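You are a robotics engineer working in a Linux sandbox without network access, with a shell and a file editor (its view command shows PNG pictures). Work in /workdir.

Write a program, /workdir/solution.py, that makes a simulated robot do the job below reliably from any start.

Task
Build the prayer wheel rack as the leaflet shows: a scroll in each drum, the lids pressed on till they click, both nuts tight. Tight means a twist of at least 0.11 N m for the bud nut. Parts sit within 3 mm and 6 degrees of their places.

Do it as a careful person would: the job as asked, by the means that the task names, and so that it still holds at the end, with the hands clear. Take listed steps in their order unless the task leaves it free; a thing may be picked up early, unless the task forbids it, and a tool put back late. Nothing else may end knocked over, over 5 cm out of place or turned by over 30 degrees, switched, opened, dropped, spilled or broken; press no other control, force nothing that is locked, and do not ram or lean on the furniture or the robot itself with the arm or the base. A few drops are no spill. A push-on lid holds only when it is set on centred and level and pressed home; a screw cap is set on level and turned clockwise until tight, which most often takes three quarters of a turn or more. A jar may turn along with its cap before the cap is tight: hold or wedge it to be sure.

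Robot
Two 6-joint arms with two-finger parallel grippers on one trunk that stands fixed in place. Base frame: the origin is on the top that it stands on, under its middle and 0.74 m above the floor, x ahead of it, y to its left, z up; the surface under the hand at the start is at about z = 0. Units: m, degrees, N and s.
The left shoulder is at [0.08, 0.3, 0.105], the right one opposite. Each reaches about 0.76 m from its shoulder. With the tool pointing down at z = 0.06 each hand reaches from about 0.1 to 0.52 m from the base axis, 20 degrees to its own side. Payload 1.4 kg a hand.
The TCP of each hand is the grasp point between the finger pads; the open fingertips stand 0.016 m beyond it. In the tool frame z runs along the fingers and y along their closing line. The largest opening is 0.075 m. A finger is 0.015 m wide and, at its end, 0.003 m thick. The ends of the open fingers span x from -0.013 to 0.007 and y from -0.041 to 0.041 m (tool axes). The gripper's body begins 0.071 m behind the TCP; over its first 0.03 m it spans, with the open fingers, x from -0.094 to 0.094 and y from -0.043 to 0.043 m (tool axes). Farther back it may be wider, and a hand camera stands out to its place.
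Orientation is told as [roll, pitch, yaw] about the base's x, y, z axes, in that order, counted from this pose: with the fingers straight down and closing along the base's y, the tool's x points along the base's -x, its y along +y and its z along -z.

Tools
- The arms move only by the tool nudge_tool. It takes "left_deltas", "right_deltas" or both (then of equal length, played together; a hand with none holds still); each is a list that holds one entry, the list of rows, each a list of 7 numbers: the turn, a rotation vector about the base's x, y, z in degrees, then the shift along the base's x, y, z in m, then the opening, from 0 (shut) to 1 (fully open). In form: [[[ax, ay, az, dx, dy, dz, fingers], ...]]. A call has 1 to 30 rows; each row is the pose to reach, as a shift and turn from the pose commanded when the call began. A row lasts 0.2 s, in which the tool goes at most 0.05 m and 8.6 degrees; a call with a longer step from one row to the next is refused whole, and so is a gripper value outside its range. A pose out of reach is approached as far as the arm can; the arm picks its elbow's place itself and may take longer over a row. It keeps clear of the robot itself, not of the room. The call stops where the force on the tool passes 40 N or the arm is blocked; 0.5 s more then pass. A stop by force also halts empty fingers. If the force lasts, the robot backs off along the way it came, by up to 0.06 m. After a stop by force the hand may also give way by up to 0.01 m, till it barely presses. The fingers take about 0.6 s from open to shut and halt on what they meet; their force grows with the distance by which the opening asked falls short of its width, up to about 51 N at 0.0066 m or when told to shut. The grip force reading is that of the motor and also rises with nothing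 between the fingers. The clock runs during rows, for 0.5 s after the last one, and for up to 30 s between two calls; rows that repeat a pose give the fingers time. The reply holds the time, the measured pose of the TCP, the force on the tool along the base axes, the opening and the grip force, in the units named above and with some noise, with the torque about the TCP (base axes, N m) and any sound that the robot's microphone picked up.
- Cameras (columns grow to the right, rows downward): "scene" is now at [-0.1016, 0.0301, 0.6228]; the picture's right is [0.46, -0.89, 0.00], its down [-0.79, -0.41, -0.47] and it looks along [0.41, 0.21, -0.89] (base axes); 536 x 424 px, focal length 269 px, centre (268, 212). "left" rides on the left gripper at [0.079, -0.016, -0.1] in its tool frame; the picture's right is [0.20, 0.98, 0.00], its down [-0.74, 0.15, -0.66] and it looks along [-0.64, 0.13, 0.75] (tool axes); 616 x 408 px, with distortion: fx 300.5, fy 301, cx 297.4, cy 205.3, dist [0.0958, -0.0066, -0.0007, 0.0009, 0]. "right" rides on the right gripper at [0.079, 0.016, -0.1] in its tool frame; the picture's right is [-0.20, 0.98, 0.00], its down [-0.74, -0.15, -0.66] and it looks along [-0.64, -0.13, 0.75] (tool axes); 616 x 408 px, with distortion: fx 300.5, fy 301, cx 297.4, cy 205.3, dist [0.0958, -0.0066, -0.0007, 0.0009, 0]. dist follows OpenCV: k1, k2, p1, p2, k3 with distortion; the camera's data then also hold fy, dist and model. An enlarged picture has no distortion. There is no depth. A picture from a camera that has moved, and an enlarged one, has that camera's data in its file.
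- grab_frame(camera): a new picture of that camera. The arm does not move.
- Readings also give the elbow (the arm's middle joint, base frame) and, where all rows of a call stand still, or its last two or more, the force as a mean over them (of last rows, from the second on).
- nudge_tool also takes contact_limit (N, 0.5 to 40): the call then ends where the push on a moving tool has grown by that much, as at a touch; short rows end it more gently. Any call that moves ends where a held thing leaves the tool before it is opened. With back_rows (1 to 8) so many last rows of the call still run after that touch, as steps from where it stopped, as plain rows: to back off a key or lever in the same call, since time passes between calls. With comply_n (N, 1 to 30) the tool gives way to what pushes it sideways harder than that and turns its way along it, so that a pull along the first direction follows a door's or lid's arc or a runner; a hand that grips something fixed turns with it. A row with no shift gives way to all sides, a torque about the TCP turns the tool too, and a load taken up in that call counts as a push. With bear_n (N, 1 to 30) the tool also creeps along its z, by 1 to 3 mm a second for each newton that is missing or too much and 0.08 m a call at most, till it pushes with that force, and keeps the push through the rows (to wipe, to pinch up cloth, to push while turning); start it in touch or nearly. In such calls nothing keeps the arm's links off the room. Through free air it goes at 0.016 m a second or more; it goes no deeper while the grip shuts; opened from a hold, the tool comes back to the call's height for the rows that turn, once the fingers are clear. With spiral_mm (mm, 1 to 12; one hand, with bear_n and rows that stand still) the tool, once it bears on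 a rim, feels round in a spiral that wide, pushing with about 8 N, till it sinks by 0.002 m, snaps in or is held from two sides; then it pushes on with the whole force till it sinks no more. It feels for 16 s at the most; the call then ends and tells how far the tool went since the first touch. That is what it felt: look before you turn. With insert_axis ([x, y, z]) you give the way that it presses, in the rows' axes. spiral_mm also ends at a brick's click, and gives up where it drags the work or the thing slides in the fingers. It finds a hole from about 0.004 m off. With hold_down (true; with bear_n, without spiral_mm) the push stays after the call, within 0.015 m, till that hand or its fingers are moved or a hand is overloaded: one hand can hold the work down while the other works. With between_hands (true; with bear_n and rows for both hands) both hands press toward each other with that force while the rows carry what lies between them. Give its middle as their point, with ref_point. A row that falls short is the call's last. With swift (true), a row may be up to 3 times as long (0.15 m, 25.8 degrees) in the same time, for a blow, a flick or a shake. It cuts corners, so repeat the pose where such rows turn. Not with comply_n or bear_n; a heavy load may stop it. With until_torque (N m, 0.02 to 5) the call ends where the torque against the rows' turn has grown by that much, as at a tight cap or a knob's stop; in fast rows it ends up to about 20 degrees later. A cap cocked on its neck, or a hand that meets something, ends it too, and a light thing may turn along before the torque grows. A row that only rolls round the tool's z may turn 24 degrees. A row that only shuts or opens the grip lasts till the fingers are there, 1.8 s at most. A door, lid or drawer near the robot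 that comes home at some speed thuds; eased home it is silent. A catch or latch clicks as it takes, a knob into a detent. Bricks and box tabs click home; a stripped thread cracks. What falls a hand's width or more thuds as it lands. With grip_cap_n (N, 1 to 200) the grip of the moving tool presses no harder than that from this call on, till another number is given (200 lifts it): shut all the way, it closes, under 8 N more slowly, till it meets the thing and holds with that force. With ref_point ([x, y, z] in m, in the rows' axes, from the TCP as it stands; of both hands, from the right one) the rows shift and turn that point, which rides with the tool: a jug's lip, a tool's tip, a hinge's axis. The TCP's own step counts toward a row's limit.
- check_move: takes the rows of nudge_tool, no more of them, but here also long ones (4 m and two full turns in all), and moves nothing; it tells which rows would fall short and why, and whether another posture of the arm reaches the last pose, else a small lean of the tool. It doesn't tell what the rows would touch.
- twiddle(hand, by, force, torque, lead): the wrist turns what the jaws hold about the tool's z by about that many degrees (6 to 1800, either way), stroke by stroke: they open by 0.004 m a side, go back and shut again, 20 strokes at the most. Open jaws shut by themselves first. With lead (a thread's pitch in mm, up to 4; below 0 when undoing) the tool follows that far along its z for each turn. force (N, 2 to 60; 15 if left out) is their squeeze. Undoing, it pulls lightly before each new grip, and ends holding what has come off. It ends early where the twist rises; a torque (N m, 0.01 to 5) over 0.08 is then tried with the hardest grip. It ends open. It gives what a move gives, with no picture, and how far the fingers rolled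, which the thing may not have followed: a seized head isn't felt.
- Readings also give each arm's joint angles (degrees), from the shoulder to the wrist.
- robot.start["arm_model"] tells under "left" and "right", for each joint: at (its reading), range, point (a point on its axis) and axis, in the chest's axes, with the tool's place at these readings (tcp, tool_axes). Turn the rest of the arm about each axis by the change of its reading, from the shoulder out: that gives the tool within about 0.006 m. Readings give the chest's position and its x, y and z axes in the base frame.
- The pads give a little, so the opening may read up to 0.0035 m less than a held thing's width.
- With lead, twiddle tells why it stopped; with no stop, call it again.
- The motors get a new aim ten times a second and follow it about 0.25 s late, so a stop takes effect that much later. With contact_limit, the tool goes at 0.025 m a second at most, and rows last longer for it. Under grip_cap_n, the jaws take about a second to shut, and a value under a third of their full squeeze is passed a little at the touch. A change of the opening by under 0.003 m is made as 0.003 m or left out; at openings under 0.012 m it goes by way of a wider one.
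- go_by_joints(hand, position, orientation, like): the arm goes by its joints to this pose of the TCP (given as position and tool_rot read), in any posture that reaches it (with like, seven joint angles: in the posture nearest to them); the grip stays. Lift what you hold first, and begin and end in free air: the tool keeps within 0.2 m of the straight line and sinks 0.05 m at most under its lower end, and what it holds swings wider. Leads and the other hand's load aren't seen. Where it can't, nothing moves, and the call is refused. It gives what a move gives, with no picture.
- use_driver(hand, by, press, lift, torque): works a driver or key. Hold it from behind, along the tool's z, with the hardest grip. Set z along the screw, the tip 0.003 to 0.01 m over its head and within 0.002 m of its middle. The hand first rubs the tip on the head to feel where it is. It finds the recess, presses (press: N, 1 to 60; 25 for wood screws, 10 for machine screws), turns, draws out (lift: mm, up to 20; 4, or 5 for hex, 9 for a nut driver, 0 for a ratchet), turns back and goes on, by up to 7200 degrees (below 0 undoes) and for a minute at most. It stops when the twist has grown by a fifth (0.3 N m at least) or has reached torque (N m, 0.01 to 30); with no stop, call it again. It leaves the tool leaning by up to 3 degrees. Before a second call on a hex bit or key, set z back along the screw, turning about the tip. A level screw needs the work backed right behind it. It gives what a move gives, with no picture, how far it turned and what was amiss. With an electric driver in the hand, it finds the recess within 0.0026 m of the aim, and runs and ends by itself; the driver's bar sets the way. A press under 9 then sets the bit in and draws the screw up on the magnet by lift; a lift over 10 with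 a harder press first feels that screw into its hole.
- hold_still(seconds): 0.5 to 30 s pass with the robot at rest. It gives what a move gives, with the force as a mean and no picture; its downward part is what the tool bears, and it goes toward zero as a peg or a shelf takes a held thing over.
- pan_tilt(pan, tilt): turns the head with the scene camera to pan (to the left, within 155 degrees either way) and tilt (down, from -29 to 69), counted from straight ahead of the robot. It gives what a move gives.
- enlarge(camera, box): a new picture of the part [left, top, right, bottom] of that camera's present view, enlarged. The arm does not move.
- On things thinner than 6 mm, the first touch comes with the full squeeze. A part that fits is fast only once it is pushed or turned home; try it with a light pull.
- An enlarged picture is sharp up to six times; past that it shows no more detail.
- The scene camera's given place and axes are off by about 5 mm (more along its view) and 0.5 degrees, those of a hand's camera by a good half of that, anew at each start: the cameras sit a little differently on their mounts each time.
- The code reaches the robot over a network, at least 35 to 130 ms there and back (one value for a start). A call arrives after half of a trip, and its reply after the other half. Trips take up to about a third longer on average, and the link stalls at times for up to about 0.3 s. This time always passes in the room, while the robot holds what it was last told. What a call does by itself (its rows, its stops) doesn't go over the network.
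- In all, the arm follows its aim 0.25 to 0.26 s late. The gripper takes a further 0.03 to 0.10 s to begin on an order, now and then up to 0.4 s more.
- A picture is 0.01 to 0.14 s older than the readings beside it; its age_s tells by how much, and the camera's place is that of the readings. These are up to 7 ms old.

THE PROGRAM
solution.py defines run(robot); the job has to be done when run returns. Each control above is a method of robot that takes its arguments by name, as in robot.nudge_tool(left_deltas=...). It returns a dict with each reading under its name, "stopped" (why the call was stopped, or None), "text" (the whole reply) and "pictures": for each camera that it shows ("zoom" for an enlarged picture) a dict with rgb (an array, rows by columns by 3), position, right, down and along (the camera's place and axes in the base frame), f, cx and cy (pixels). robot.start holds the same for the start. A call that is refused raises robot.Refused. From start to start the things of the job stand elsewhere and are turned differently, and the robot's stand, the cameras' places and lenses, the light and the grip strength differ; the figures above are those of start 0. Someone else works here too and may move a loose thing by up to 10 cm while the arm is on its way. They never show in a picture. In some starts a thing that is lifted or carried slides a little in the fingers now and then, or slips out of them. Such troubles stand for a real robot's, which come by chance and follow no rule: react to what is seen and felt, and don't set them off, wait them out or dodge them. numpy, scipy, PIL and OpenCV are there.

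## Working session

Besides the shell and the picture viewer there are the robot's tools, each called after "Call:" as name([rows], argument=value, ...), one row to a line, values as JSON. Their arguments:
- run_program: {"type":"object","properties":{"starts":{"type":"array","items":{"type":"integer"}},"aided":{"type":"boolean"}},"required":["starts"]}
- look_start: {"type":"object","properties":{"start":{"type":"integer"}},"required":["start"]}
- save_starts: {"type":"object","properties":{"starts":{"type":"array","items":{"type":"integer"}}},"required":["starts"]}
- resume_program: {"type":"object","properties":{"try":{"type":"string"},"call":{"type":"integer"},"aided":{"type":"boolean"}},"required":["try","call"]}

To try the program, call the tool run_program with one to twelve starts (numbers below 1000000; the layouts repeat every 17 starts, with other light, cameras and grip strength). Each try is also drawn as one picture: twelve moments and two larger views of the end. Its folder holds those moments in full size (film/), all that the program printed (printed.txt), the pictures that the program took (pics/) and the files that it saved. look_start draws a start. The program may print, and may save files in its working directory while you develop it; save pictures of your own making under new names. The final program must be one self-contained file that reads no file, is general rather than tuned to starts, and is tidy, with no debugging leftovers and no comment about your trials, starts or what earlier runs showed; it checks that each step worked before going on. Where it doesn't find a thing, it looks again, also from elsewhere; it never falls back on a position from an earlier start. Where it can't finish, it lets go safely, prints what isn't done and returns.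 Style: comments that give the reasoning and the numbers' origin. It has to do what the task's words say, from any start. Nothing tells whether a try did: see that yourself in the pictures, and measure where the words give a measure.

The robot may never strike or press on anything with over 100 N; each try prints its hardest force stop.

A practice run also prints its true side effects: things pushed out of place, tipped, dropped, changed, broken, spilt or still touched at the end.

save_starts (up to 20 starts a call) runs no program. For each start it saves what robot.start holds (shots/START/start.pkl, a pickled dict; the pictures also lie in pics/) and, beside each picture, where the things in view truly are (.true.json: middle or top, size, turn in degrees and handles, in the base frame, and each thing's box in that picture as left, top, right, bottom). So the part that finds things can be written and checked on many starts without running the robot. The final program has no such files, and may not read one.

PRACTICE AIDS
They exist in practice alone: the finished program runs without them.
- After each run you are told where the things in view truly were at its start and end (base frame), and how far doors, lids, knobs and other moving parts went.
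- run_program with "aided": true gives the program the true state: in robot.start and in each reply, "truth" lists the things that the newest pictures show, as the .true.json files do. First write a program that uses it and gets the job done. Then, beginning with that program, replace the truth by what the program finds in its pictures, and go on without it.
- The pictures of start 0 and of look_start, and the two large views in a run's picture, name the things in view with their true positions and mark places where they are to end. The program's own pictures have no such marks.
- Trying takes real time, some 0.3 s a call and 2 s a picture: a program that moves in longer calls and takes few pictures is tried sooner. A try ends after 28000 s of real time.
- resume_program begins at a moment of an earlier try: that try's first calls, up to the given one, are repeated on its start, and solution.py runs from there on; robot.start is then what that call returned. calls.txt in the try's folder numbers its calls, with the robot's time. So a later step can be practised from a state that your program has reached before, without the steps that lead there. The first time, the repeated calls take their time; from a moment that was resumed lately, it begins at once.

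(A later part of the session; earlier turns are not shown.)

```bash
cd /workdir; ls; ls runs | tail -12; cp -r src bak/src_030; wc -l src/*.py; for r in runs/030_*; do echo == $r; grep -E "RAKE|SETBACK|INSPECT|park|PARK|FAIL|Error" $r/log.txt | cut -c1-200 | head -30; done
```

```text
bak
build.py
crop.py
dev
fake
fl
lg
mont.py
pics
res
runs
sg
shots
solution.py
src
start0
026_start128
027_start137
027_start140
028_start153
028_start157
028_start158
028_start161
028_start165
028_start168
029_start16
030_start169
030_start178
   151 src/a_geometry.py
   329 src/b_vision.py
   152 src/c_models.py
   311 src/d_arm.py
   398 src/e_world.py
   486 src/f_plan.py
   376 src/g_skills.py
   233 src/h_job.py
  2436 total
== runs/030_start169
 101   95.3 RAKE nut [ 0.7914 -0.4767  0.0135] right cost 1.51
 139  146.5 INSPECT nut [ 0.6513 -0.4766  0.0135] was 0 [[-0.77  0.25  0.59]
 139  146.5 RAKED nut [ 0.6685 -0.4795  0.0135] 0
 156  167.2 RAKE drum [ 0.7063 -0.5715  0.024 ] right cost 0.60
 196  221.3 INSPECT drum [ 0.6292 -0.5366  0.024 ] was 0 [[-0.7   0.41  0.59]
 196  221.3 RAKED drum [ 0.6463 -0.5467  0.024 ] 0
== runs/030_start178
 113   97.5 RAKE drum [ 0.663  -0.6754  0.024 ] right cost 0.90
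 153  152.6 INSPECT drum [ 0.5875 -0.6263  0.024 ] was 0 [[-0.7   0.4   0.59]
 153  152.6 RAKED drum [ 0.6128 -0.6484  0.024 ] 0
 172  176.1 RAKE lid [ 0.6805 -0.5498  0.013 ] right cost 0.37
 193  208.6 SETBACK the rail doesn't get down to the table 
```

```bash
cd /workdir; cat src/a_geometry.py src/d_arm.py
```

```text
import contextlib
import copy
import itertools
import re

import cv2
import numpy as np
from scipy.spatial.transform import Rotation

inv, norm = np.linalg.inv, np.linalg.norm
MM = 1e-3
UP = np.array([0, 0, 1.0])


# ---------------------------------------------------------------------------------------------
# Rigid motions. A pose is a 4 x 4 matrix; a small step is (rotation vector in rad, shift in m).
# ---------------------------------------------------------------------------------------------

def unit(v):
    return v / np.maximum(norm(v, axis=-1, keepdims=True), 1e-12)


def ramp(x, lo, hi):
    return np.clip((x - lo) / (hi - lo), 0, 1)


def shift(x=0.0, y=0.0, z=0.0):
    T = np.eye(4)
    T[:3, 3] = x, y, z
    return T


def turn(axis, degrees):
    """Rotation about axis 0, 1 or 2; an array of angles gives an array of poses."""
    a = np.radians(degrees)
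    i, j = (axis + 1) % 3, (axis + 2) % 3
    T = np.zeros(np.shape(a) + (4, 4))
    T[..., axis, axis] = T[..., 3, 3] = 1
    T[..., i, i] = T[..., j, j] = np.cos(a)
    T[..., j, i] = np.sin(a)
    T[..., i, j] = -np.sin(a)
    return T


def step(d):
    T = shift(*d[3:])
    T[:3, :3] = Rotation.from_rotvec(d[:3]).as_matrix()
    return T


def gap(A, B):
    """The step, in A's axes, that leads from pose A to pose B."""
    T = inv(A) @ B
    return np.r_[Rotation.from_matrix(T[:3, :3]).as_rotvec(), T[:3, 3]]


def apply(T, P):
    return np.asarray(P, float) @ np.swapaxes(T[..., :3, :3], -1, -2) + (
        T[:3, 3] if T.ndim == 2 else T[..., None, :3, 3])


def miss(T, goal, point):
    """The turn, and the shift of a point that rides with T, that lead to the goal; in the base's axes."""
    return np.r_[Rotation.from_matrix(goal[:3, :3] @ T[:3, :3].T).as_rotvec(), apply(goal, point) - apply(T, point)]


def spread(degrees, mm):
    """Covariance of a step, from standard deviations (one number or one per axis)."""
    return np.diag(np.r_[np.radians(degrees) * np.ones(3), np.multiply(mm, MM) * np.ones(3)] ** 2)


def moved_on(cov, T):
    """The covariance of a step, told in the axes of a pose T that rides with it."""
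    A = np.kron(np.eye(2), T[:3, :3].T)
    A[3:, :3] = T[:3, :3].T @ np.cross(np.eye(3), T[:3, 3]).T
    return A @ cov @ A.T


def heading(v):
    return np.degrees(np.arctan2(v[..., 1], v[..., 0]))


# ---------------------------------------------------------------------------------------------
# Arm kinematics. The lengths are those of robot.start["arm_model"]. Joints, in degrees: base,
# shoulder, elbow, wrist pitch, wrist yaw, roll, with the same signs for both arms.
# ---------------------------------------------------------------------------------------------

SIDE = {"left": 1, "right": -1}
SHOULDER, UPPER_ARM, FOREARM, ELBOW_BEND, WRIST = 0.02, 0.264, 0.25224, 13.76, 0.074
ROLL_TO_TCP = shift(0.044, 0, 0.1662)
DOWN = turn(1, 180)  # the tool at orientation [0, 0, 0]
LIMITS = np.array([[-148, -88, 14, -88, -88, -118], [148, 118, 175, 88, 88, 118]])


def base_of(hand):
    return np.array([0.06, 0.3 * SIDE[hand], 0.105])


def links(hand, q):
    """Poses of shoulder, elbow, wrist pitch, wrist yaw and TCP; q may be an array of postures."""
    q = np.asarray(q, float).T
    shoulder = shift(*base_of(hand)) @ turn(2, q[0]) @ shift(x=SHOULDER) @ turn(1, q[1])
    elbow = shoulder @ shift(z=UPPER_ARM) @ turn(1, q[2] - ELBOW_BEND)
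    pitch = elbow @ shift(z=FOREARM) @ turn(1, q[3] + ELBOW_BEND - 180)
    yaw = pitch @ shift(z=-WRIST) @ turn(0, q[4])
    return shoulder, elbow, pitch, yaw, yaw @ turn(2, q[5]) @ DOWN @ ROLL_TO_TCP


def forward(hand, q):
    return links(hand, q)[-1]


def jacobian(hand, q):
    """The TCP's turn and shift (base axes) per radian of each joint; q may be an array of postures."""
    shoulder, elbow, pitch, yaw, tool = links(hand, q)
    joints = ((shift(*base_of(hand)) + 0 * tool, 2), (shoulder, 1), (elbow, 1), (pitch, 1), (yaw, 0), (yaw, 2))
    return np.stack([np.concatenate([T[..., :3, k], np.cross(T[..., :3, k], (tool - T)[..., :3, 3])], -1)
                     for T, k in joints], -1)


def inverse(hand, T):
    """The posture (elbow up) for a TCP pose or an array of them; NaN where out of reach."""
    T = T @ inv(ROLL_TO_TCP) @ DOWN
    c = T[..., :3, 3] - base_of(hand)
    base = heading(c)
    M = turn(2, -base) @ T
    pitch = np.arctan2(M[..., 0, 2], M[..., 2, 2])
    r = np.hypot(c[..., 0], c[..., 1]) + WRIST * np.sin(pitch) - SHOULDER
    z = c[..., 2] + WRIST * np.cos(pitch)
    cosine = (r * r + z * z - UPPER_ARM ** 2 - FOREARM ** 2) / (2 * UPPER_ARM * FOREARM)
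    bend = np.arccos(np.where(np.abs(cosine) <= 1, cosine, np.nan))
    lift = np.arctan2(r, z) - np.arctan2(FOREARM * np.sin(bend), UPPER_ARM + FOREARM * np.cos(bend))
    lift, elbow = np.degrees(lift), np.degrees(bend) + ELBOW_BEND
    return np.stack([base, lift, elbow, np.degrees(pitch) + 180 - lift - elbow,
                     np.degrees(np.arcsin(np.clip(-M[..., 1, 2], -1, 1))),
                     np.degrees(np.arctan2(M[..., 1, 0], M[..., 1, 1]))], -1)


def room_in_joints(q):
    """Degrees left to the nearest joint limit; below 0 for a posture that can't be taken."""
    return np.nan_to_num(np.minimum(q - LIMITS[0], LIMITS[1] - q).min(-1), nan=-99)


def spare_reach(q):
    """How much farther the arm would reach with its elbow straight."""
    return (UPPER_ARM + FOREARM) * (1 - np.cos(np.radians(q[..., 2] - ELBOW_BEND) / 2))


def pointing(yaw, tilt):
    """Tool orientation with a level closing line, the fingers tilted from plumb toward yaw."""
    return turn(2, yaw) @ turn(1, -np.asarray(tilt)) @ DOWN


# ---------------------------------------------------------------------------------------------
# What is known only roughly: joint zeros, camera mounts and the things' poses share one Kalman
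# filter, so that every picture improves both the things' places and the arm that took it.
# ---------------------------------------------------------------------------------------------

class Setback(Exception):
    """A step didn't work out; the job looks again and tries anew."""


class Belief:
    def __init__(self):
        self.x, self.P = np.zeros(0), np.zeros((0, 0))

    def add(self, cov):
        slot = len(self.x) + np.arange(len(cov))
        self.x, self.P = np.pad(self.x, (0, len(cov))), np.pad(self.P, (0, len(cov)))
        self.loosen(slot, cov)
        return slot

    def loosen(self, slot, cov, keep=1.0):
        """Keep that share of what is known about these numbers, and add new doubt."""
        keep = keep * np.ones(len(slot))
        self.x[slot] *= keep
        self.P[slot] *= keep[:, None]
        self.P[:, slot] *= keep
        self.P[np.ix_(slot, slot)] += cov

    def predict(self, pose, slots):
        """For a function that gives a pose: its value, its slope and its covariance."""
        T, J, tiny = pose(), np.zeros((6, len(self.x))), 1e-5
        for i in np.unique(slots):
            self.x[i] += tiny
            J[:, i] = gap(T, pose()) / tiny
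            self.x[i] -= tiny
        return T, J, J @ self.P @ J.T + spread(0.03, 0.1)

    def learn(self, pose, J, before, T, after):
        """Take in that this pose, expected with covariance before, is T with covariance after."""
        gain = self.P @ J.T @ inv(before)
        for _ in range(3):  # repeated, since the first errors are too large for one linear step
            self.x += gain @ gap(pose(), T)
        self.P -= gain @ (before - after) @ gain.T
        self.P = (self.P + self.P.T) / 2

    def impose(self, pose, slots, T, cov):
        """Take in that a pose is T, to within the covariance cov."""
        prior, J, before = self.predict(pose, slots)
        after = inv(inv(before) + inv(cov))
        self.learn(pose, J, before, prior @ step(after @ inv(cov) @ gap(prior, T)), after)


def on_table(mm, degrees=0.1):
    """Covariance of something that stands flat, its place and heading known that well."""
    return spread((0.1, 0.1, degrees), (mm, mm, 0.15))


class Thing:
    """A rigid thing whose pose is given in that of its carrier: the table, the stand or an arm."""

    def __init__(self, belief, name, pose, cov, tilt=0):
        self.belief, self.name, self.shapes = belief, name, SHAPES[name]
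        self.size, self.slot = 0.16 if name in ("stand", "rail") else 0.045, belief.add(0 * cov)
        self.put(None, pose, cov, tilt)
        self.place, self.doubtful = None, False  # where on the stand it sits; if it may have fallen over
        # Highlights lead a fit astray alike in every picture: in tilt (rad) and in distance (as a
        # share of it), and most of all on the small, faceted nut.
        shine = {"nut": 1, "stand": 0.005, "rail": 0.005}.get(name, 0.17)
        self.bias = belief.add(np.diag([0.05, 0.05, 0.022]) ** 2 * shine ** 2)

    def put(self, carrier, local, cov, tilt=0):
        """Give it a new pose. For a part that lies on the table at a tilt, that is the spot under it."""
        self.carrier, self.anchor, self.tilt = carrier, local, tilt
        self.kind, self.rest = (TIPPED if tilt else KINDS).get(self.name), lying(self.name, 0 if carrier else tilt)
        self.belief.loosen(self.slot, cov, keep=0)

    def local(self):
        return self.anchor @ step(self.belief.x[self.slot]) @ self.rest

    def middle(self):
        return apply(self.pose(), (self.kind.height / 2 if self.kind else 0.05) * UP)

    def pose(self):
        return self.carrier.pose() @ self.local() if self.carrier else self.local()

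    def seen(self, camera):
        """Its pose before a camera as a fit would find it."""
        middle, (roll, pitch, far) = shift(z=self.kind.height / 2 if self.kind else 0), self.belief.x[self.bias]
        T = inv(camera) @ self.pose() @ middle @ step([roll, pitch, 0, 0, 0, 0])
        return shift(*far * T[:3, 3]) @ T @ inv(middle)

    def slots(self):
        return np.r_[self.slot, self.carrier.slots()] if self.carrier else self.slot


# Friction lets each joint trail its command by LAG degrees, and by LOADED more for each metre of
# lever that the arm's weight has on it (both measured by reversing). The joints' stiffness, in
# N m per radian, comes from the force readings with the fingers on the table.
LAG, LOADED = np.array([0.4, 0.2, 0.2, 0.85, 0.8, 0.85]), np.array([0, 3.6, 3.6, 2.2, 1.5, 0])
STIFFNESS = np.array([80, 80, 80, 10, 10, 10])
# What an arm's readings leave out, as standard deviations (from pictures of a known thing in many
# postures). Fixed: the joints' zeros (degrees), their sag (degrees per metre of lever) and a shift
# of the tool (m). Changing as the arm moves: the joints' play (degrees) and a further drift (m).
ZERO, SAG, OFFSET = np.array([1.5, 2.5, 3, 4, 3, 3]), np.full(4, 4.0), np.full(3, 0.03)
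PLAY, DRIFT = np.array([0.22, 0.12, 0.12, 0.2, 0.25, 0.3]), np.full(3, 0.002)


class Arm:
    """One arm. Postures q are motor readings; poses are where the tool is believed to be truly."""

    def __init__(self, rig, hand):
        self.rig, self.belief, self.hand = rig, rig.belief, hand
        # The fingertips are read to some millimetres in front of the arm, whatever the joints' errors.
        front = inverse(hand, shift(0.35, 0.3 * SIDE[hand], 0.1) @ DOWN)
        cov = np.diag(np.r_[ZERO, SAG, OFFSET, PLAY, DRIFT] ** 2)
        H = jacobian(hand, front)[3:] @ np.radians(self.effects(front))
        self.unknown = cov - cov @ H.T @ inv(H @ cov @ H.T + np.eye(3) * 0.007 ** 2) @ H @ cov
        self.slot = self.belief.add(self.unknown)
        self.mount = self.belief.add(spread(0.35, (2.5, 2.5, 4)))
        self.q, self.load, self.opening, self.lag = None, None, 1.0, np.zeros((2, 6))
        self.aim, self.shunned = None, []  # the pose it is working at, and those at which that failed
        self.bumps = []  # postures in which it has met something
        self.take(rig.robot.start)
        self.command, self.told, self.adrift = self.q.copy(), self.reading, False
        self.lens = inv(self.reading) @ View(rig.robot.start["pictures"][hand]).told

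    def take(self, reply):
        """Take over the readings of a reply."""
        j, side = reply[self.hand + "_joint angles"], SIDE[self.hand]
        q = np.array([-side * j[0], j[1], j[3], j[4], side * (j[5] - 90), side * j[6]])
        self.reading = shift(*reply[self.hand + "_position"])
        self.reading[:3, :3] = Rotation.from_euler(
            "xyz", reply[self.hand + "_tool_rot"], degrees=True).as_matrix() @ DOWN[:3, :3]
        if self.q is not None and np.abs(q - self.q).max() > 0.15:
            moved = np.abs(q - self.q)
            keep = np.exp(-np.r_[moved / 10, np.full(3, (norm(moved) / 50) ** 1.5)])
            fresh = np.r_[PLAY, DRIFT] ** 2 * (1 - keep ** 2) + np.r_[np.minimum(moved, 0.6 * PLAY), 0, 0, 0] ** 2
            self.belief.loosen(self.slot[-9:], np.diag(fresh), keep)
        self.q, self.angles, self.here, self.width = q, list(j), self.effects(q), reply[self.hand + "_gripper_width"]
        self.force, self.torque = np.array(reply[self.hand + "_ft_force"]), np.array(reply[self.hand + "_torque"])

    def levers(self, q):
        """For each joint, the lever that the weight of the arm beyond it has on it."""
        points = [T[..., :3, 3] for T in links(self.hand, q)]
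        axes = jacobian(self.hand, q)[..., :3, :]
        levers = [(np.cross(UP, np.mean(points[i + 1:], 0) - points[i]) * axes[..., i + 1]).sum(-1) for i in range(4)]
        return np.stack([0 * levers[0], *levers, 0 * levers[0]], -1)

    def leads(self, q):
        """By how much a command has to lead each joint to turn it down (first row) or up."""
        levers = self.levers(q)
        half = LAG + LOADED * np.abs(levers)
        carrying = self.bearing(q, np.zeros(3), -self.load.kind.weight) if self.load else 0
        return np.array([-half, half]) - 0.2 * LOADED * levers + carrying + self.lag

    def effects(self, q):
        """How many degrees each joint truly differs from its reading, per unit of each unknown."""
        J = jacobian(self.hand, q)
        Jt, sags = np.swapaxes(J, -1, -2), self.levers(q)[..., None, 1:5]
        shifts = np.degrees(np.linalg.solve(Jt @ J + np.eye(6) * 0.03 ** 2, Jt[..., 3:]))
        own = np.broadcast_to(np.eye(6), J.shape)
        return np.concatenate([own, own[..., 1:5] * sags, shifts, own, shifts], -1)

    def true(self, q):
        return q + self.effects(q) @ self.belief.x[self.slot]

    def pose(self):
        return forward(self.hand, self.q + self.here @ self.belief.x[self.slot])

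    def slots(self):
        return self.slot

    def balls(self, Q=None, every=1):
        """Arm and hand as they stand, or in an array of postures; the hand's balls may be thinned out."""
        true = self.true(self.q if Q is None else Q)
        hand = hand_balls(self.hand, self.width)[::-every] + [0, 0, 0, 0.002 * (every - 1)]
        return np.concatenate([link_balls(self.hand, true), carried(forward(self.hand, true), hand)], -2)

    def posture(self, T):
        """The readings at which the tool truly is at T (or at each of an array of poses)."""
        wanted = inverse(self.hand, T)
        fine = np.isfinite(wanted).all(-1)
        q = wanted[fine]
        for _ in range(5 if len(q) else 0):
            q = q + wanted[fine] - self.true(q)
        wanted[fine] = q
        return wanted

    def rows(self, commands):
        poses = forward(self.hand, commands)
        turns = Rotation.from_matrix(poses[:, :3, :3] @ self.told[:3, :3].T).as_rotvec(degrees=True)
        for before, vector in zip(turns, turns[1:]):  # past half a turn it has to grow on, not flip
            vector[:] = min(vector, vector - 360 * unit(vector), key=lambda v: norm(v - before))
        return [np.c_[turns, poses[:, :3, 3] - self.told[:3, 3], np.full(len(poses), self.opening)].tolist()]

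    def spaced(self, postures, stride=0.047, degrees=8.2, start=None):
        """The postures, with as many between them as keep each row within these steps."""
        out = [self.command if start is None else start]
        for q in postures:
            for count in itertools.count(1):
                way = np.linspace(out[-1], q, count + 1)
                T = forward(self.hand, way)
                turned = Rotation.from_matrix(T[1:, :3, :3] @ T[:-1, :3, :3].transpose(0, 2, 1)).magnitude()
                if norm(np.diff(T[:, :3, 3], axis=0), axis=1).max() <= stride and turned.max() <= np.radians(degrees):
                    break
            out += list(way[1:])
        return np.array(out[1:])

    def reachable(self, commands):
        """How many of these commands the robot would carry out before it has to keep clear of itself."""
        reply = self.rig.call("check_move", **{self.hand + "_deltas": self.rows(commands)})
        short = re.search(r"fall short: row (\d+)", reply["text"])
        if short: log("SHORT", self.hand, len(commands), commands[int(short[1]) - 1], reply["text"][:200])  #DEV
        return int(short[1]) - 1 if short else len(commands)

    def nudge(self, commands, **options):
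        reply = self.rig.call("nudge_tool", **{self.hand + "_deltas": self.rows(commands)}, **options)
        self.command, self.told = commands[-1], forward(self.hand, commands[-1])
        if reply["stopped"]:
            for arm in self.rig.arms:  # a stop resets the command of the arm at rest too
                arm.lose_track()
            raise Setback(f"the {self.hand} arm stopped: {reply['stopped']}")

    def send(self, commands, **options):
        """Give joint commands as rows, as far as the robot can follow them; tells if it could. A row
        that fell short would leave it unknown from which pose the next ones count."""
        commands = self.spaced(np.clip(commands, LIMITS[0] + 0.3, LIMITS[1] - 0.3))
        most = 30 if norm(np.array(self.rows(commands))[0, :, :3], axis=1).max() < 170 else 20
        for part in np.array_split(commands, (len(commands) + most - 1) // most):
            count = self.reachable(part)
            if count:
                self.nudge(part[:count], **options)
            if count < len(part):
                return False
        return True

    def lose_track(self):
        """Rows count from the last command, and a call that ends early leaves that near the tool."""
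        self.command, self.told, self.adrift = self.q.copy(), self.reading, True

    def regain_track(self):
        """A move by joints goes to an absolute pose, so that the command is known again. Close to
        the robot's own body it is refused, and has to wait for the next time."""
        if self.adrift:
            command, T = self.q.copy(), forward(self.hand, self.q)
            angles = Rotation.from_matrix((T @ DOWN)[:3, :3]).as_euler("xyz", degrees=True)
            with contextlib.suppress(Setback):
                self.rig.call("go_by_joints", hand=self.hand, position=T[:3, 3].tolist(),
                              orientation=angles.tolist(), like=self.angles)
                self.command, self.told, self.adrift = command, T, False
                log("regained", self.hand, self.command - self.q)  #DEV

    def follow(self, path, learn=0.35, **options):
        """Pass through postures. Each joint's command leads by its friction lag, so that it arrives.
        In free air the lags are corrected by the share learn of what is left, and a path that can't
        be followed is a Setback. With learn = 0 the arm may meet something, and goes as far as it can."""
        within = np.logical_and.accumulate(room_in_joints(np.array(path)) > 0)
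        if learn and not within.all():
            raise Setback("a pose is out of reach")
        path = np.vstack([self.q, np.array(path)[within]])
        lead, commands, way, true = self.command - self.q, [self.command], np.zeros(6), self.true(path)
        for i in range(1, len(path)):
            ahead = true[i:] - true[i - 1]
            far = np.abs(ahead) > 0.12  # a joint with less to go is better left where it sticks
            first = np.sign(ahead[far.argmax(0), range(6)]) * far.any(0)
            way = np.where(first != 0, first, way)
            lead = np.where(way == 0, lead, np.where(way > 0, *self.leads(path[i])[::-1]))
            commands.append(path[i] + lead - np.where(way != 0, 0, true[i] - true[0]))
        whole = self.send(commands[1:] + commands[-1:], **options)
        left = path[-1] - self.q
        log("follow", self.hand, "miss", -left, "mm", (forward(self.hand, self.q) - forward(self.hand, path[-1]))[:3, 3] / MM, "way", way, "" if whole and within.all() else "CUT")  #DEV
        if learn:
            error = gap(forward(self.hand, self.q), forward(self.hand, path[-1]))
            if not whole or norm(error[:3]) > np.radians(4) or norm(error[3:]) > 0.02:
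                raise Setback(f"the {self.hand} arm fell short")
            for j in np.flatnonzero((true[-1] - true[max(len(true) - 3, 0)]) * way > 0.45):
                side = int(way[j] > 0)
                self.lag[side, j] = np.clip(self.lag[side, j] + learn * np.clip(left[j], -1, 1), -0.8, 0.8)

    def line(self, goal, stride=0.012, learn=0.35):
        """Take the tool straight to a pose, by that far a row."""
        start = self.pose()
        d = gap(start, goal)
        count = int(max(norm(d[3:]) / stride, norm(d[:3]) / (3 * stride))) + 1
        self.follow(self.posture(np.array([start @ step(d * t) for t in np.linspace(0, 1, count + 1)[1:]])), learn)

    def swing(self, postures):
        """Go through postures by the joints, easing off at the end so as not to overshoot."""
        path = self.spaced(postures, 0.04, 7.5, self.q)
        last = np.vstack([self.q, path])[-2]
        self.follow(np.vstack([path[:-1], last + 0.6 * (path[-1] - last), path[-1]]))

    def settle(self, goal):
        """Arrive at a pose to about 0.5 mm. Small steps are lost in the friction, so the tool backs
        off upward and comes in with every joint turning, each the way it goes on as the tool sinks."""
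        q, above = self.posture(np.array([goal, shift(z=5 * MM) @ goal]))
        side = np.where(np.abs(above - q) > 0.05, np.sign(above - q), np.where(self.command > self.q, -1, 1))
        back = side * np.maximum(np.abs(above - q), 0.6)
        self.follow([q + back, q + back, q + back / 2, q], learn=0.6)

    def bearing(self, q, point, force):
        """What has to be added to a command for a point of the tool to bear down with that force."""
        lever = forward(self.hand, self.true(q))[..., :3, :3] @ point
        wrench = -force * np.concatenate([np.cross(lever, UP), UP + 0 * lever], -1)
        return np.degrees((wrench[..., None] * jacobian(self.hand, self.true(q))).sum(-2) / STIFFNESS)

    def set_fingers(self, width, force=None):
        """Open to a width, or with a width of 0 grip with that force."""
        self.opening = min(width / OPEN, 1.0)
        self.nudge(self.command[None], **({"grip_cap_n": force} if force else {}))
```

```bash
cd /workdir; cat src/h_job.py; cat build.py; cat dev/hooks.py
```

```text
# ---------------------------------------------------------------------------------------------
# The job
# ---------------------------------------------------------------------------------------------

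PATIENCE = 24  # moves spent on one part after which the job is given up


def glance(rig, arm):
    """Take in what a hand's camera sees from where it is."""
    view = rig.picture(arm)
    for thing in [rig.stand] + rig.loose():
        if rig.in_sight(view, thing) and norm((thing.pose() - view.camera())[:3, 3]) < 0.6:
            rig.observe(view, thing)
    rig.scan(view)
    rig.note_table(view)


def explore(rig, names, glances):
    """As long as parts are missing, look with the hands' cameras where the table wasn't seen bare."""
    def near(points, reach):
        return np.exp(-(np.min([norm((GRID - point)[..., :2], axis=-1) for point in points], 0) / reach) ** 2)

    for arm in rig.arms:
        if any(map(rig.missing, names)) and not arm.load:
            glance(rig, arm)
    # Parts stand within some 0.2 m of one another, and one that fell is most likely close by.
    # Most of what looks like clutter is clutter, but a part may stand hidden behind it.
    worth = near([thing.middle() for thing in rig.things], 0.18)
    worth += sum(8 * near([point], 0.12) for name, point in rig.lost.items() if rig.missing(name))
    worth *= (from_bases(GRID) < 0.78) * (0.15 + (rig.clutter > 0)) * (norm(GRID, axis=-1) > 0.05)
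    for shape, pose in [(foot, np.eye(4)) for foot in FEET] + [(t.shapes[0], t.pose()) for t in rig.things]:
        worth[shape.distance(apply(inv(pose), GRID)) < 0.015] = 0
    for _ in range(glances):
        if not any(map(rig.missing, names)):
            break
        unseen = cv2.GaussianBlur(worth * ~rig.searched, (0, 0), 2)
        cells = np.unravel_index(np.argsort(-unseen, None)[:400], unseen.shape)
        point = GRID[cells][0]
        worth *= 1 - 0.9 * near([point], 0.06)
        log("explore", point, unseen.max(), [n for n in names if rig.missing(n)])  #DEV
        with contextlib.suppress(Setback):
            arm, posture = vantage(rig, point + 0.01 * UP, (0.22, 0.3, 0.42, 0.56),
                                   lambda cameras: coverage(cameras, GRID[cells]) @ unseen[cells] / unseen[cells].sum())
            travel(rig, arm, posture)
            worth[cells] *= 1 - 0.6 * (coverage(arm.pose() @ arm.lens, GRID[cells]) > 0)
            glance(rig, arm)


def look_on_stand(rig, kind):
    """A part that fell over its spindle or stud, and isn't on the table, may have dropped onto it."""
    for place in rig.open_places(kind.name) if kind.name in rig.lost else ():
        part = Thing(rig.belief, kind.name, np.eye(4), on_table(1))
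        part.put(rig.stand, shift(place * MM, 0, kind.rest), spread((1, 1, 0.1), (0.5, 0.5, 2)))
        if rig.missing(kind.name) and norm((part.middle() - rig.lost[kind.name])[:2]) < 0.03:
            top = apply(part.pose(), (kind.height + 0.02) * UP)
            arm, posture = vantage(rig, top, (0.22, 0.3), lambda cameras: coverage(cameras, top[None])[:, 0])
            travel(rig, arm, posture)
            view = look(rig, arm, rig.stand)
            if rig.observe(rig.closer(view, part.middle(), part.size), part):
                part.place = place
                rig.things.append(part)
                if kind.name not in ("lid", "nut") and height_left(rig, part) < 3 * MM:
                    rig.finish(part)


def calibrate(rig, arm):
    """Learn an arm's errors by looking at the stand from three postures, at first from well clear."""
    visited = []
    for margin in (0.07, 0.05, 0.04):
        Q = outlooks(rig, arm, rig.stand.middle(), (0.26, 0.33, 0.42, 0.52), margin)
        if len(Q):
            novelty = np.min([norm(Q - q, axis=1) for q in visited], 0) if visited else -norm(Q - tucked(arm, 0), axis=1)
            visited.append(Q[np.argmax(np.minimum(novelty, 70) - 0.1 * norm(Q - arm.q, axis=1))])
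            with contextlib.suppress(Setback):
                travel(rig, arm, visited[-1])
                rig.observe(rig.picture(arm), rig.stand, *ON_TABLE)
            report(rig, arm)  #DEV


def prepare(rig):
    """Draw the arms in, turn them out of the scene camera's way as far as walls allow, and find the things."""
    for arm in rig.arms[::-1]:
        rig.observe_fingers(rig.picture(arm))
        start = arm.pose()
        with contextlib.suppress(Setback):
            arm.swing([arm.posture(lifted(arm, shift(*-0.08 * (start[:3, 3] - base_of(arm.hand))) @ start, 0.05)),
                       tucked(arm, arm.q[0])])
        rig.note_table(rig.overview(60 * SIDE[arm.hand]))
    for outward in (60, 0, 30):
        if not rig.stand:
            for arm in rig.arms:
                Q = np.array([tucked(arm, angle * SIDE[arm.hand]) for angle in np.linspace(outward, 0, 5)])
                with contextlib.suppress(Setback):
                    arm.swing([Q[np.minimum(room(rig, arm, Q, OPEN), 0.015).argmax()]])
            rig.survey()
    if not rig.stand:
        raise Setback("the stand wasn't found")
    for arm in rig.arms:
        calibrate(rig, arm)
        view = rig.overview(60 * SIDE[arm.hand])  # with the arm over here, what it hid comes into view
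        rig.scan(view)
        rig.note_table(view)
        with contextlib.suppress(Setback):
            park(rig, arm)
    explore(rig, KINDS, 4)


def out_of_reach(rig, kind, setbacks):
    """A part that should be raked in now. The rail is the rake, so the nuts are seen to before it goes on.
    What a hand can just about get at is raked too, but taken as it is at every third try."""
    parts = rig.loose("nut" if kind.name == "rail" else kind.name) if rig.open_places("rail") else []
    far = [part for part in parts if from_bases(part.middle()) > HANDY + 0.02 and (9 if setbacks % 3 < 2 else np.inf)
           <= (9 if part.tilt else hold_costs(rig, part, part.pose())[0].min())]
    return far[0] if far and (kind.name == "rail" or far == parts) else None


def advance(rig, kind, setbacks):
    """Do the next thing that brings a part of this kind nearer to being fast in its place."""
    places, far = rig.open_places(kind.name), out_of_reach(rig, kind, setbacks)
    holder = next((arm for arm in rig.arms if arm.load), None)
    doubtful = [part for part in rig.loose(kind.name) if part.doubtful]
    fallen = [part for part in rig.loose(kind.name) if part.tilt]
    if holder and setbacks % 2 and holder.load.kind is kind and not (far and kind.name == "rail"):
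        put_on(rig, holder, places)
    elif holder:  # a second try didn't help, so the part is taken anew
        set_down(rig, holder, free_spots(rig, holder.load))
    elif rig.seated(kind.name):
        (tighten if kind.name == "nut" else reseat)(rig, rig.seated(kind.name)[0])
    elif far and rig.loose("rail"):
        rake(rig, far)
    elif doubtful:
        inspect(rig, doubtful[0])
    elif fallen:
        arm, *how, spots = choose_turn(rig, fallen[0])
        take(rig, arm, *how)
        set_down(rig, arm, spots)
    elif rig.loose(kind.name):
        k, arm, *how, spot = choose(rig, rig.loose(kind.name), [giving(rig, kind, place) for place in places])
        take(rig, arm, *how)
        if spot is None:
            put_on(rig, arm, [places[k]])
        else:
            set_down(rig, arm, [spot])
    else:
        raise Setback(f"no {kind.name} is to be found")


def back_off(rig, arm):
    """Lift a hand clear of whatever it was at. It keeps its load, unless that is on the stand."""
    if arm.aim is not None:
        arm.shunned, arm.aim = arm.shunned + [arm.aim], None
    if arm.load and arm.load.place is not None:
        with contextlib.suppress(Setback):  # if it isn't home, it stays on the list
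            leave(rig, arm)
    if arm.load:
        try:
            check_grip(arm, arm.load.kind)
        except Setback:
            rig.lose(arm.load, fell=True)
            arm.load = None
    if not arm.load and arm.opening == 0:
        arm.set_fingers(arm.width + 0.012)
    low = carried(arm.pose(), hand_balls(arm.hand, arm.width))[:, 2].min()
    low = min(low, *carried(arm.pose(), burden(arm))[:, 2]) if arm.load else low
    if low < 0.15:  # the stand with its nuts is that high
        rise(arm, 0.16 - low)
        arm.lose_track()
    park(rig, arm)


def recover(rig, kind):
    """Clear the hands out of the way and look at everything again."""
    for arm in rig.arms:
        back_off(rig, arm)
    rig.searched[:] = False
    rig.survey()
    explore(rig, [kind.name], 3)
    look_on_stand(rig, kind)
    explore(rig, [kind.name], 5)


def build(rig):
    """Put the parts on kind by kind. Whatever goes wrong, the answer is to back off and look again."""
    for kind in KINDS.values():
        while rig.open_places(kind.name):
            done, setbacks, troubled = len(rig.done), 0, False
            for _ in range(PATIENCE):
                try:
                    if troubled:
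                        recover(rig, kind)
                    troubled = False
                    checkpoint(rig, kind.name)  #DEV
                    if len(rig.done) == done:
                        advance(rig, kind, setbacks)
                except (Setback, ValueError, IndexError) as trouble:
                    log("SETBACK", trouble, "" if isinstance(trouble, Setback) else crash())  #DEV
                    print(f"{kind.name}: {trouble}")
                    setbacks, troubled = setbacks + 1, True
                if len(rig.done) > done and not troubled:
                    break
            else:
                return


def stow(rig):
    """Leave both hands empty and clear of the work."""
    for arm in rig.arms:
        for _ in range(3):
            with contextlib.suppress(Setback):
                back_off(rig, arm)
            if arm.load:
                with contextlib.suppress(Setback):
                    set_down(rig, arm, free_spots(rig, arm.load))
            elif tip_height(arm.pose()) > 0.17:
                break


def run(robot):
    rig = Rig(robot)
    try:
        prepare(rig)
    except Setback as trouble:
        log("SETBACK", trouble)  #DEV
        print(f"at the start: {trouble}")
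    report(rig)  #DEV
    if rig.stand:
        build(rig)
        stow(rig)
    undone = [f"{len(rig.open_places(name))} x {name}" for name in KINDS if rig.open_places(name)]
    print("Not done: " + ", ".join(undone) if undone else "The rack is built.")
    log("FINISHED", undone, "real %.0f cpu %.0f" % (_time.time() - DEV.t0, _time.process_time()))  #DEV
import glob,sys,re
src=''.join(open(f).read() for f in sorted(glob.glob('/workdir/src/*.py')))
if 'final' in sys.argv: src=''.join(l for l in src.splitlines(True) if not l.rstrip().endswith('#DEV'))
else: src+='\n\n'+open('/workdir/dev/hooks.py').read()+''.join('\n'+open('/workdir/dev/'+f).read() for f in sys.argv[1:])
compile(src,'solution.py','exec'); open('/workdir/solution.py','w').write(src); print(src.count('\n'),'lines')
import pickle as _pk, os as _os, time as _time
np.set_printoptions(linewidth=250,precision=3,suppress=True)
class DEV: keep=True; f=None; calls=0; clock=0; truth=[]; n=0; pic=0; t0=_time.time(); quiet=False; rig=None; ft=[]; cmds=[]
def log(*a):
    if DEV.quiet: return
    if DEV.f is None: DEV.f=open('log.txt','w')
    print('%4d %6.1f'%(DEV.calls,DEV.clock),*[np.array2string(x,precision=4 if np.abs(x).max()<1 and x.shape==(3,) else 2,separator=' ',max_line_width=300) if isinstance(x,np.ndarray) and x.size else x for x in a],file=DEV.f,flush=True)
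def crash():
    import traceback; return 'CRASH '+traceback.format_exc().replace('\n',' | ')[-900:]
def count_call(name,reply):
    DEV.calls+=1; DEV.clock=reply.get('clock',DEV.clock)
    if reply.get('truth'): DEV.truth=reply['truth']
    t=reply['text']
    if name=='nudge_tool' and DEV.rig:
        for a in DEV.rig.arms: DEV.ft.append((DEV.calls,a.hand,reply[a.hand+'_joint angles'],reply.get(a.hand+'_mean force'),reply[a.hand+'_ft_force'],reply[a.hand+'_torque'],a.load is not None))
    if reply.get('stopped') or 'leant' in t or name not in('nudge_tool','grab_frame','enlarge','pan_tilt','check_move') or 'sound' in t.lower() or 'hear' in t.lower() or 'microphone' in t.lower(): log('TEXT',name,' | '.join(l for l in t.split('\n') if not l.startswith(('left_','right_','chest','clock','head pan')))[:700])
NAMES={'stand':'wheel stand','bush':'bearing bush','drum':'wheel drum','scroll':'paper scroll','lid':'drum lid','rail':'top rail','nut':'bud nut'}
def report(rig,arm=None):
    x=rig.belief.x
    if arm: s=x[arm.slot]; log("calib",arm.hand,"zero",s[:6],"sag",s[6:10],"offset",s[10:13]*1000,"play",s[13:19],"drift",s[19:]*1000); return
    for t in rig.things: log('thing',t.name,t.pose()[:3,3],round(float(heading(t.pose()[:3,0])),1),type(t.carrier).__name__)
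    im=np.dstack([np.maximum(rig.bare*120,(rig.walls<0)*255),rig.bare*120,rig.covered*120+(rig.clutter<0)*130]).astype(np.uint8)
    for t in rig.things: cv2.circle(im,tuple(int(v) for v in (t.pose()[1::-1,3]-GRID[0,0,1::-1])/CELL),2,(0,255,0),-1)
    cv2.imwrite('map.png',cv2.resize(im[::-1,::-1],None,fx=3,fy=3,interpolation=0))
def shape_name(s): return ([k for k in SHAPES if SHAPES[k][0] is s[0]]+[None])[0]
def show_fit(view,shapes,prior,T,others,cov,after,share,count,good):
    name=shape_name(shapes) or 'fingers'; d=gap(prior,T)
    log('fit',name,view.arm.hand if view.arm else 'scene','OK' if good else 'BAD','share %.2f n %d maha %.1f'%(share,count,d@inv(cov)@d),'d',d*np.r_[[57.3]*3,[1000]*3],'sd',np.sqrt(np.diag(after))[3:]*1000,'f %d swell %.2f'%(view.f[0],fit.last['swell']))
    if name=='fingers' and good or DEV.quiet: return
    if not hasattr(view,'im'): view.im=cv2.resize(cv2.cvtColor(view.picture['rgb'],cv2.COLOR_RGB2BGR),None,fx=1.5,fy=1.5,interpolation=cv2.INTER_CUBIC); view.no=DEV.calls; cv2.putText(view.im,str(view.no),(5,20),0,0.7,(255,255,0),2)
    P,M,C=outline(shapes,T,others); uv,n,g,ok=in_pixels(view,T,P,M)
    for p in uv[ok]: cv2.circle(view.im,tuple(int(x) for x in np.round(((p+.5)*1.5-.5)*8)),6,(0,255,0) if good else (255,0,255),-1,cv2.LINE_AA,3)
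    _os.makedirs('fits',exist_ok=True); cv2.imwrite('fits/%04d.jpg'%view.no,view.im)
    if view.arm:
        DEV.n+=1; pic=dict(view.picture); pic['rgb']=cv2.imencode('.png',pic['rgb'])[1] if not good or DEV.keep else None
        if pic['rgb'] is not None: pic['done']=list(DEV.rig.done) if DEV.rig else []; _pk.dump((pic,name,prior,T,cov,[(p,shape_name(s) or view.arm.width) for p,s in others],share,good),open('fits/%04d_%s_%d.pkl'%(view.no,name,DEV.n),'wb'))

def dump_rig(rig):
    th=rig.things; ref=lambda c: None if c is None else ('arm',rig.arms.index(c)) if isinstance(c,Arm) else ('thing',th.index(c))
    skip=('rig','belief','robot','arms','things','stand','shapes','kind','carrier','load')
    own=lambda o:{k:v for k,v in vars(o).items() if k not in skip}
    return dict(calls=DEV.calls,rig=own(rig),belief=vars(rig.belief),stand=ref(rig.stand),arms=[(own(a),ref(a.load)) for a in rig.arms],things=[(own(t),ref(t.carrier)) for t in th])
def load_rig(robot,d):
    rig=Rig.__new__(Rig); rig.clicked=False; rig.chance=np.random.default_rng(0); rig.done=[]; rig.lost={}; rig.fronts=[]; rig.casts=dict(scene=0,left=0,right=0); rig.pale,rig.printed=np.zeros((2,)+GRID.shape[:2],bool); rig.walls=np.full(GRID.shape[:2],0.5,np.float32); vars(rig).update(d['rig']); rig.robot=robot; rig.belief=Belief(); vars(rig.belief).update(d['belief'])
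    rig.arms=[Arm.__new__(Arm) for _ in d['arms']]; rig.things=[Thing.__new__(Thing) for _ in d['things']]
    get=lambda r: None if r is None else (rig.arms if r[0]=='arm' else rig.things)[r[1]]
    for a,(v,l) in zip(rig.arms,d['arms']): a.aim=None; a.shunned=[]; a.bumps=[]; vars(a).update(v); a.rig=rig; a.belief=rig.belief; a.load=get(l)
    for t,(v,c) in zip(rig.things,d['things']): t.tilt=0; t.rest=np.eye(4); t.doubtful=False; vars(t).update(v); t.belief=rig.belief; t.shapes=SHAPES[t.name]; t.kind=(TIPPED if t.tilt else KINDS).get(t.name); t.carrier=get(c); t.bias=t.bias if hasattr(t,'bias') else rig.belief.add(np.diag([0.035,0.035,0.015])**2*({'nut':1}.get(t.name,0.01))**2)
    rig.stand=get(d['stand']); [rig.finish(t) for t in list(rig.things) if getattr(t,'fast',0)]; rig.stand.shapes=assembly(rig.done); DEV.calls=d['calls']; DEV.rig=rig; [a.take(robot.start) for a in rig.arms if robot and 'left_position' in robot.start]; return rig
def checkpoint(rig,tag):
    DEV.rig=rig
    if DEV.quiet: return
    _os.makedirs('ck',exist_ok=True); import gzip
    with gzip.open('ck/%d.pkl.gz'%DEV.calls,'wb',compresslevel=1) as f: _pk.dump(dump_rig(rig),f)
    log('CHECKPOINT',tag,'real %.0f'%(_time.time()-DEV.t0)); _pk.dump((DEV.ft,DEV.cmds),open('ft.pkl','wb'))
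def resume(robot,path):
    import gzip
    return load_rig(robot,_pk.load(gzip.open('/workdir/runs/'+path)))
def truth_error(rig,arm,part,more=False):
    T=[t for t in DEV.truth if t['name']==NAMES[part.name]]; S=[t for t in DEV.truth if t['name']=='wheel stand']
    if not T or not S: return
    c=apply(part.pose(),part.kind.height/2*UP); t=min(T,key=lambda t:norm(t['centre']-c))
    e=(c-apply(rig.stand.pose(),0.06585*UP))-(np.array(t['centre'])-S[0]['centre'])
    cam=(arm.pose()@arm.lens)[:3,3]; v=unit(c-cam); l=unit(np.cross(UP,v)); u=np.cross(v,l)
    log('ERR',part.name,'view %.1f lat %.1f up %.1f dist %.0f | z %.1f'%(e@v/MM,e@l/MM,e@u/MM,norm(c-cam)/MM,e[2]/MM),'true',np.array(t['centre'])/MM,{k:v for k,v in t.items() if k not in('name','centre','size','box')} if more else '','stand',S[0]['centre'],S[0].get('yaw',''))
def keep_view(rig,view,part):
    if DEV.quiet: return
    _os.makedirs('insp',exist_ok=True); pic=dict(view.picture); pic['rgb']=cv2.imencode('.png',pic['rgb'])[1]
    T=[t for t in DEV.truth if t['name']==NAMES[part.name]]
    _pk.dump((pic,rig.arms.index(view.arm),dump_rig(rig),part.name,part.middle(),T),open('insp/%04d.pkl'%DEV.calls,'wb'))
```

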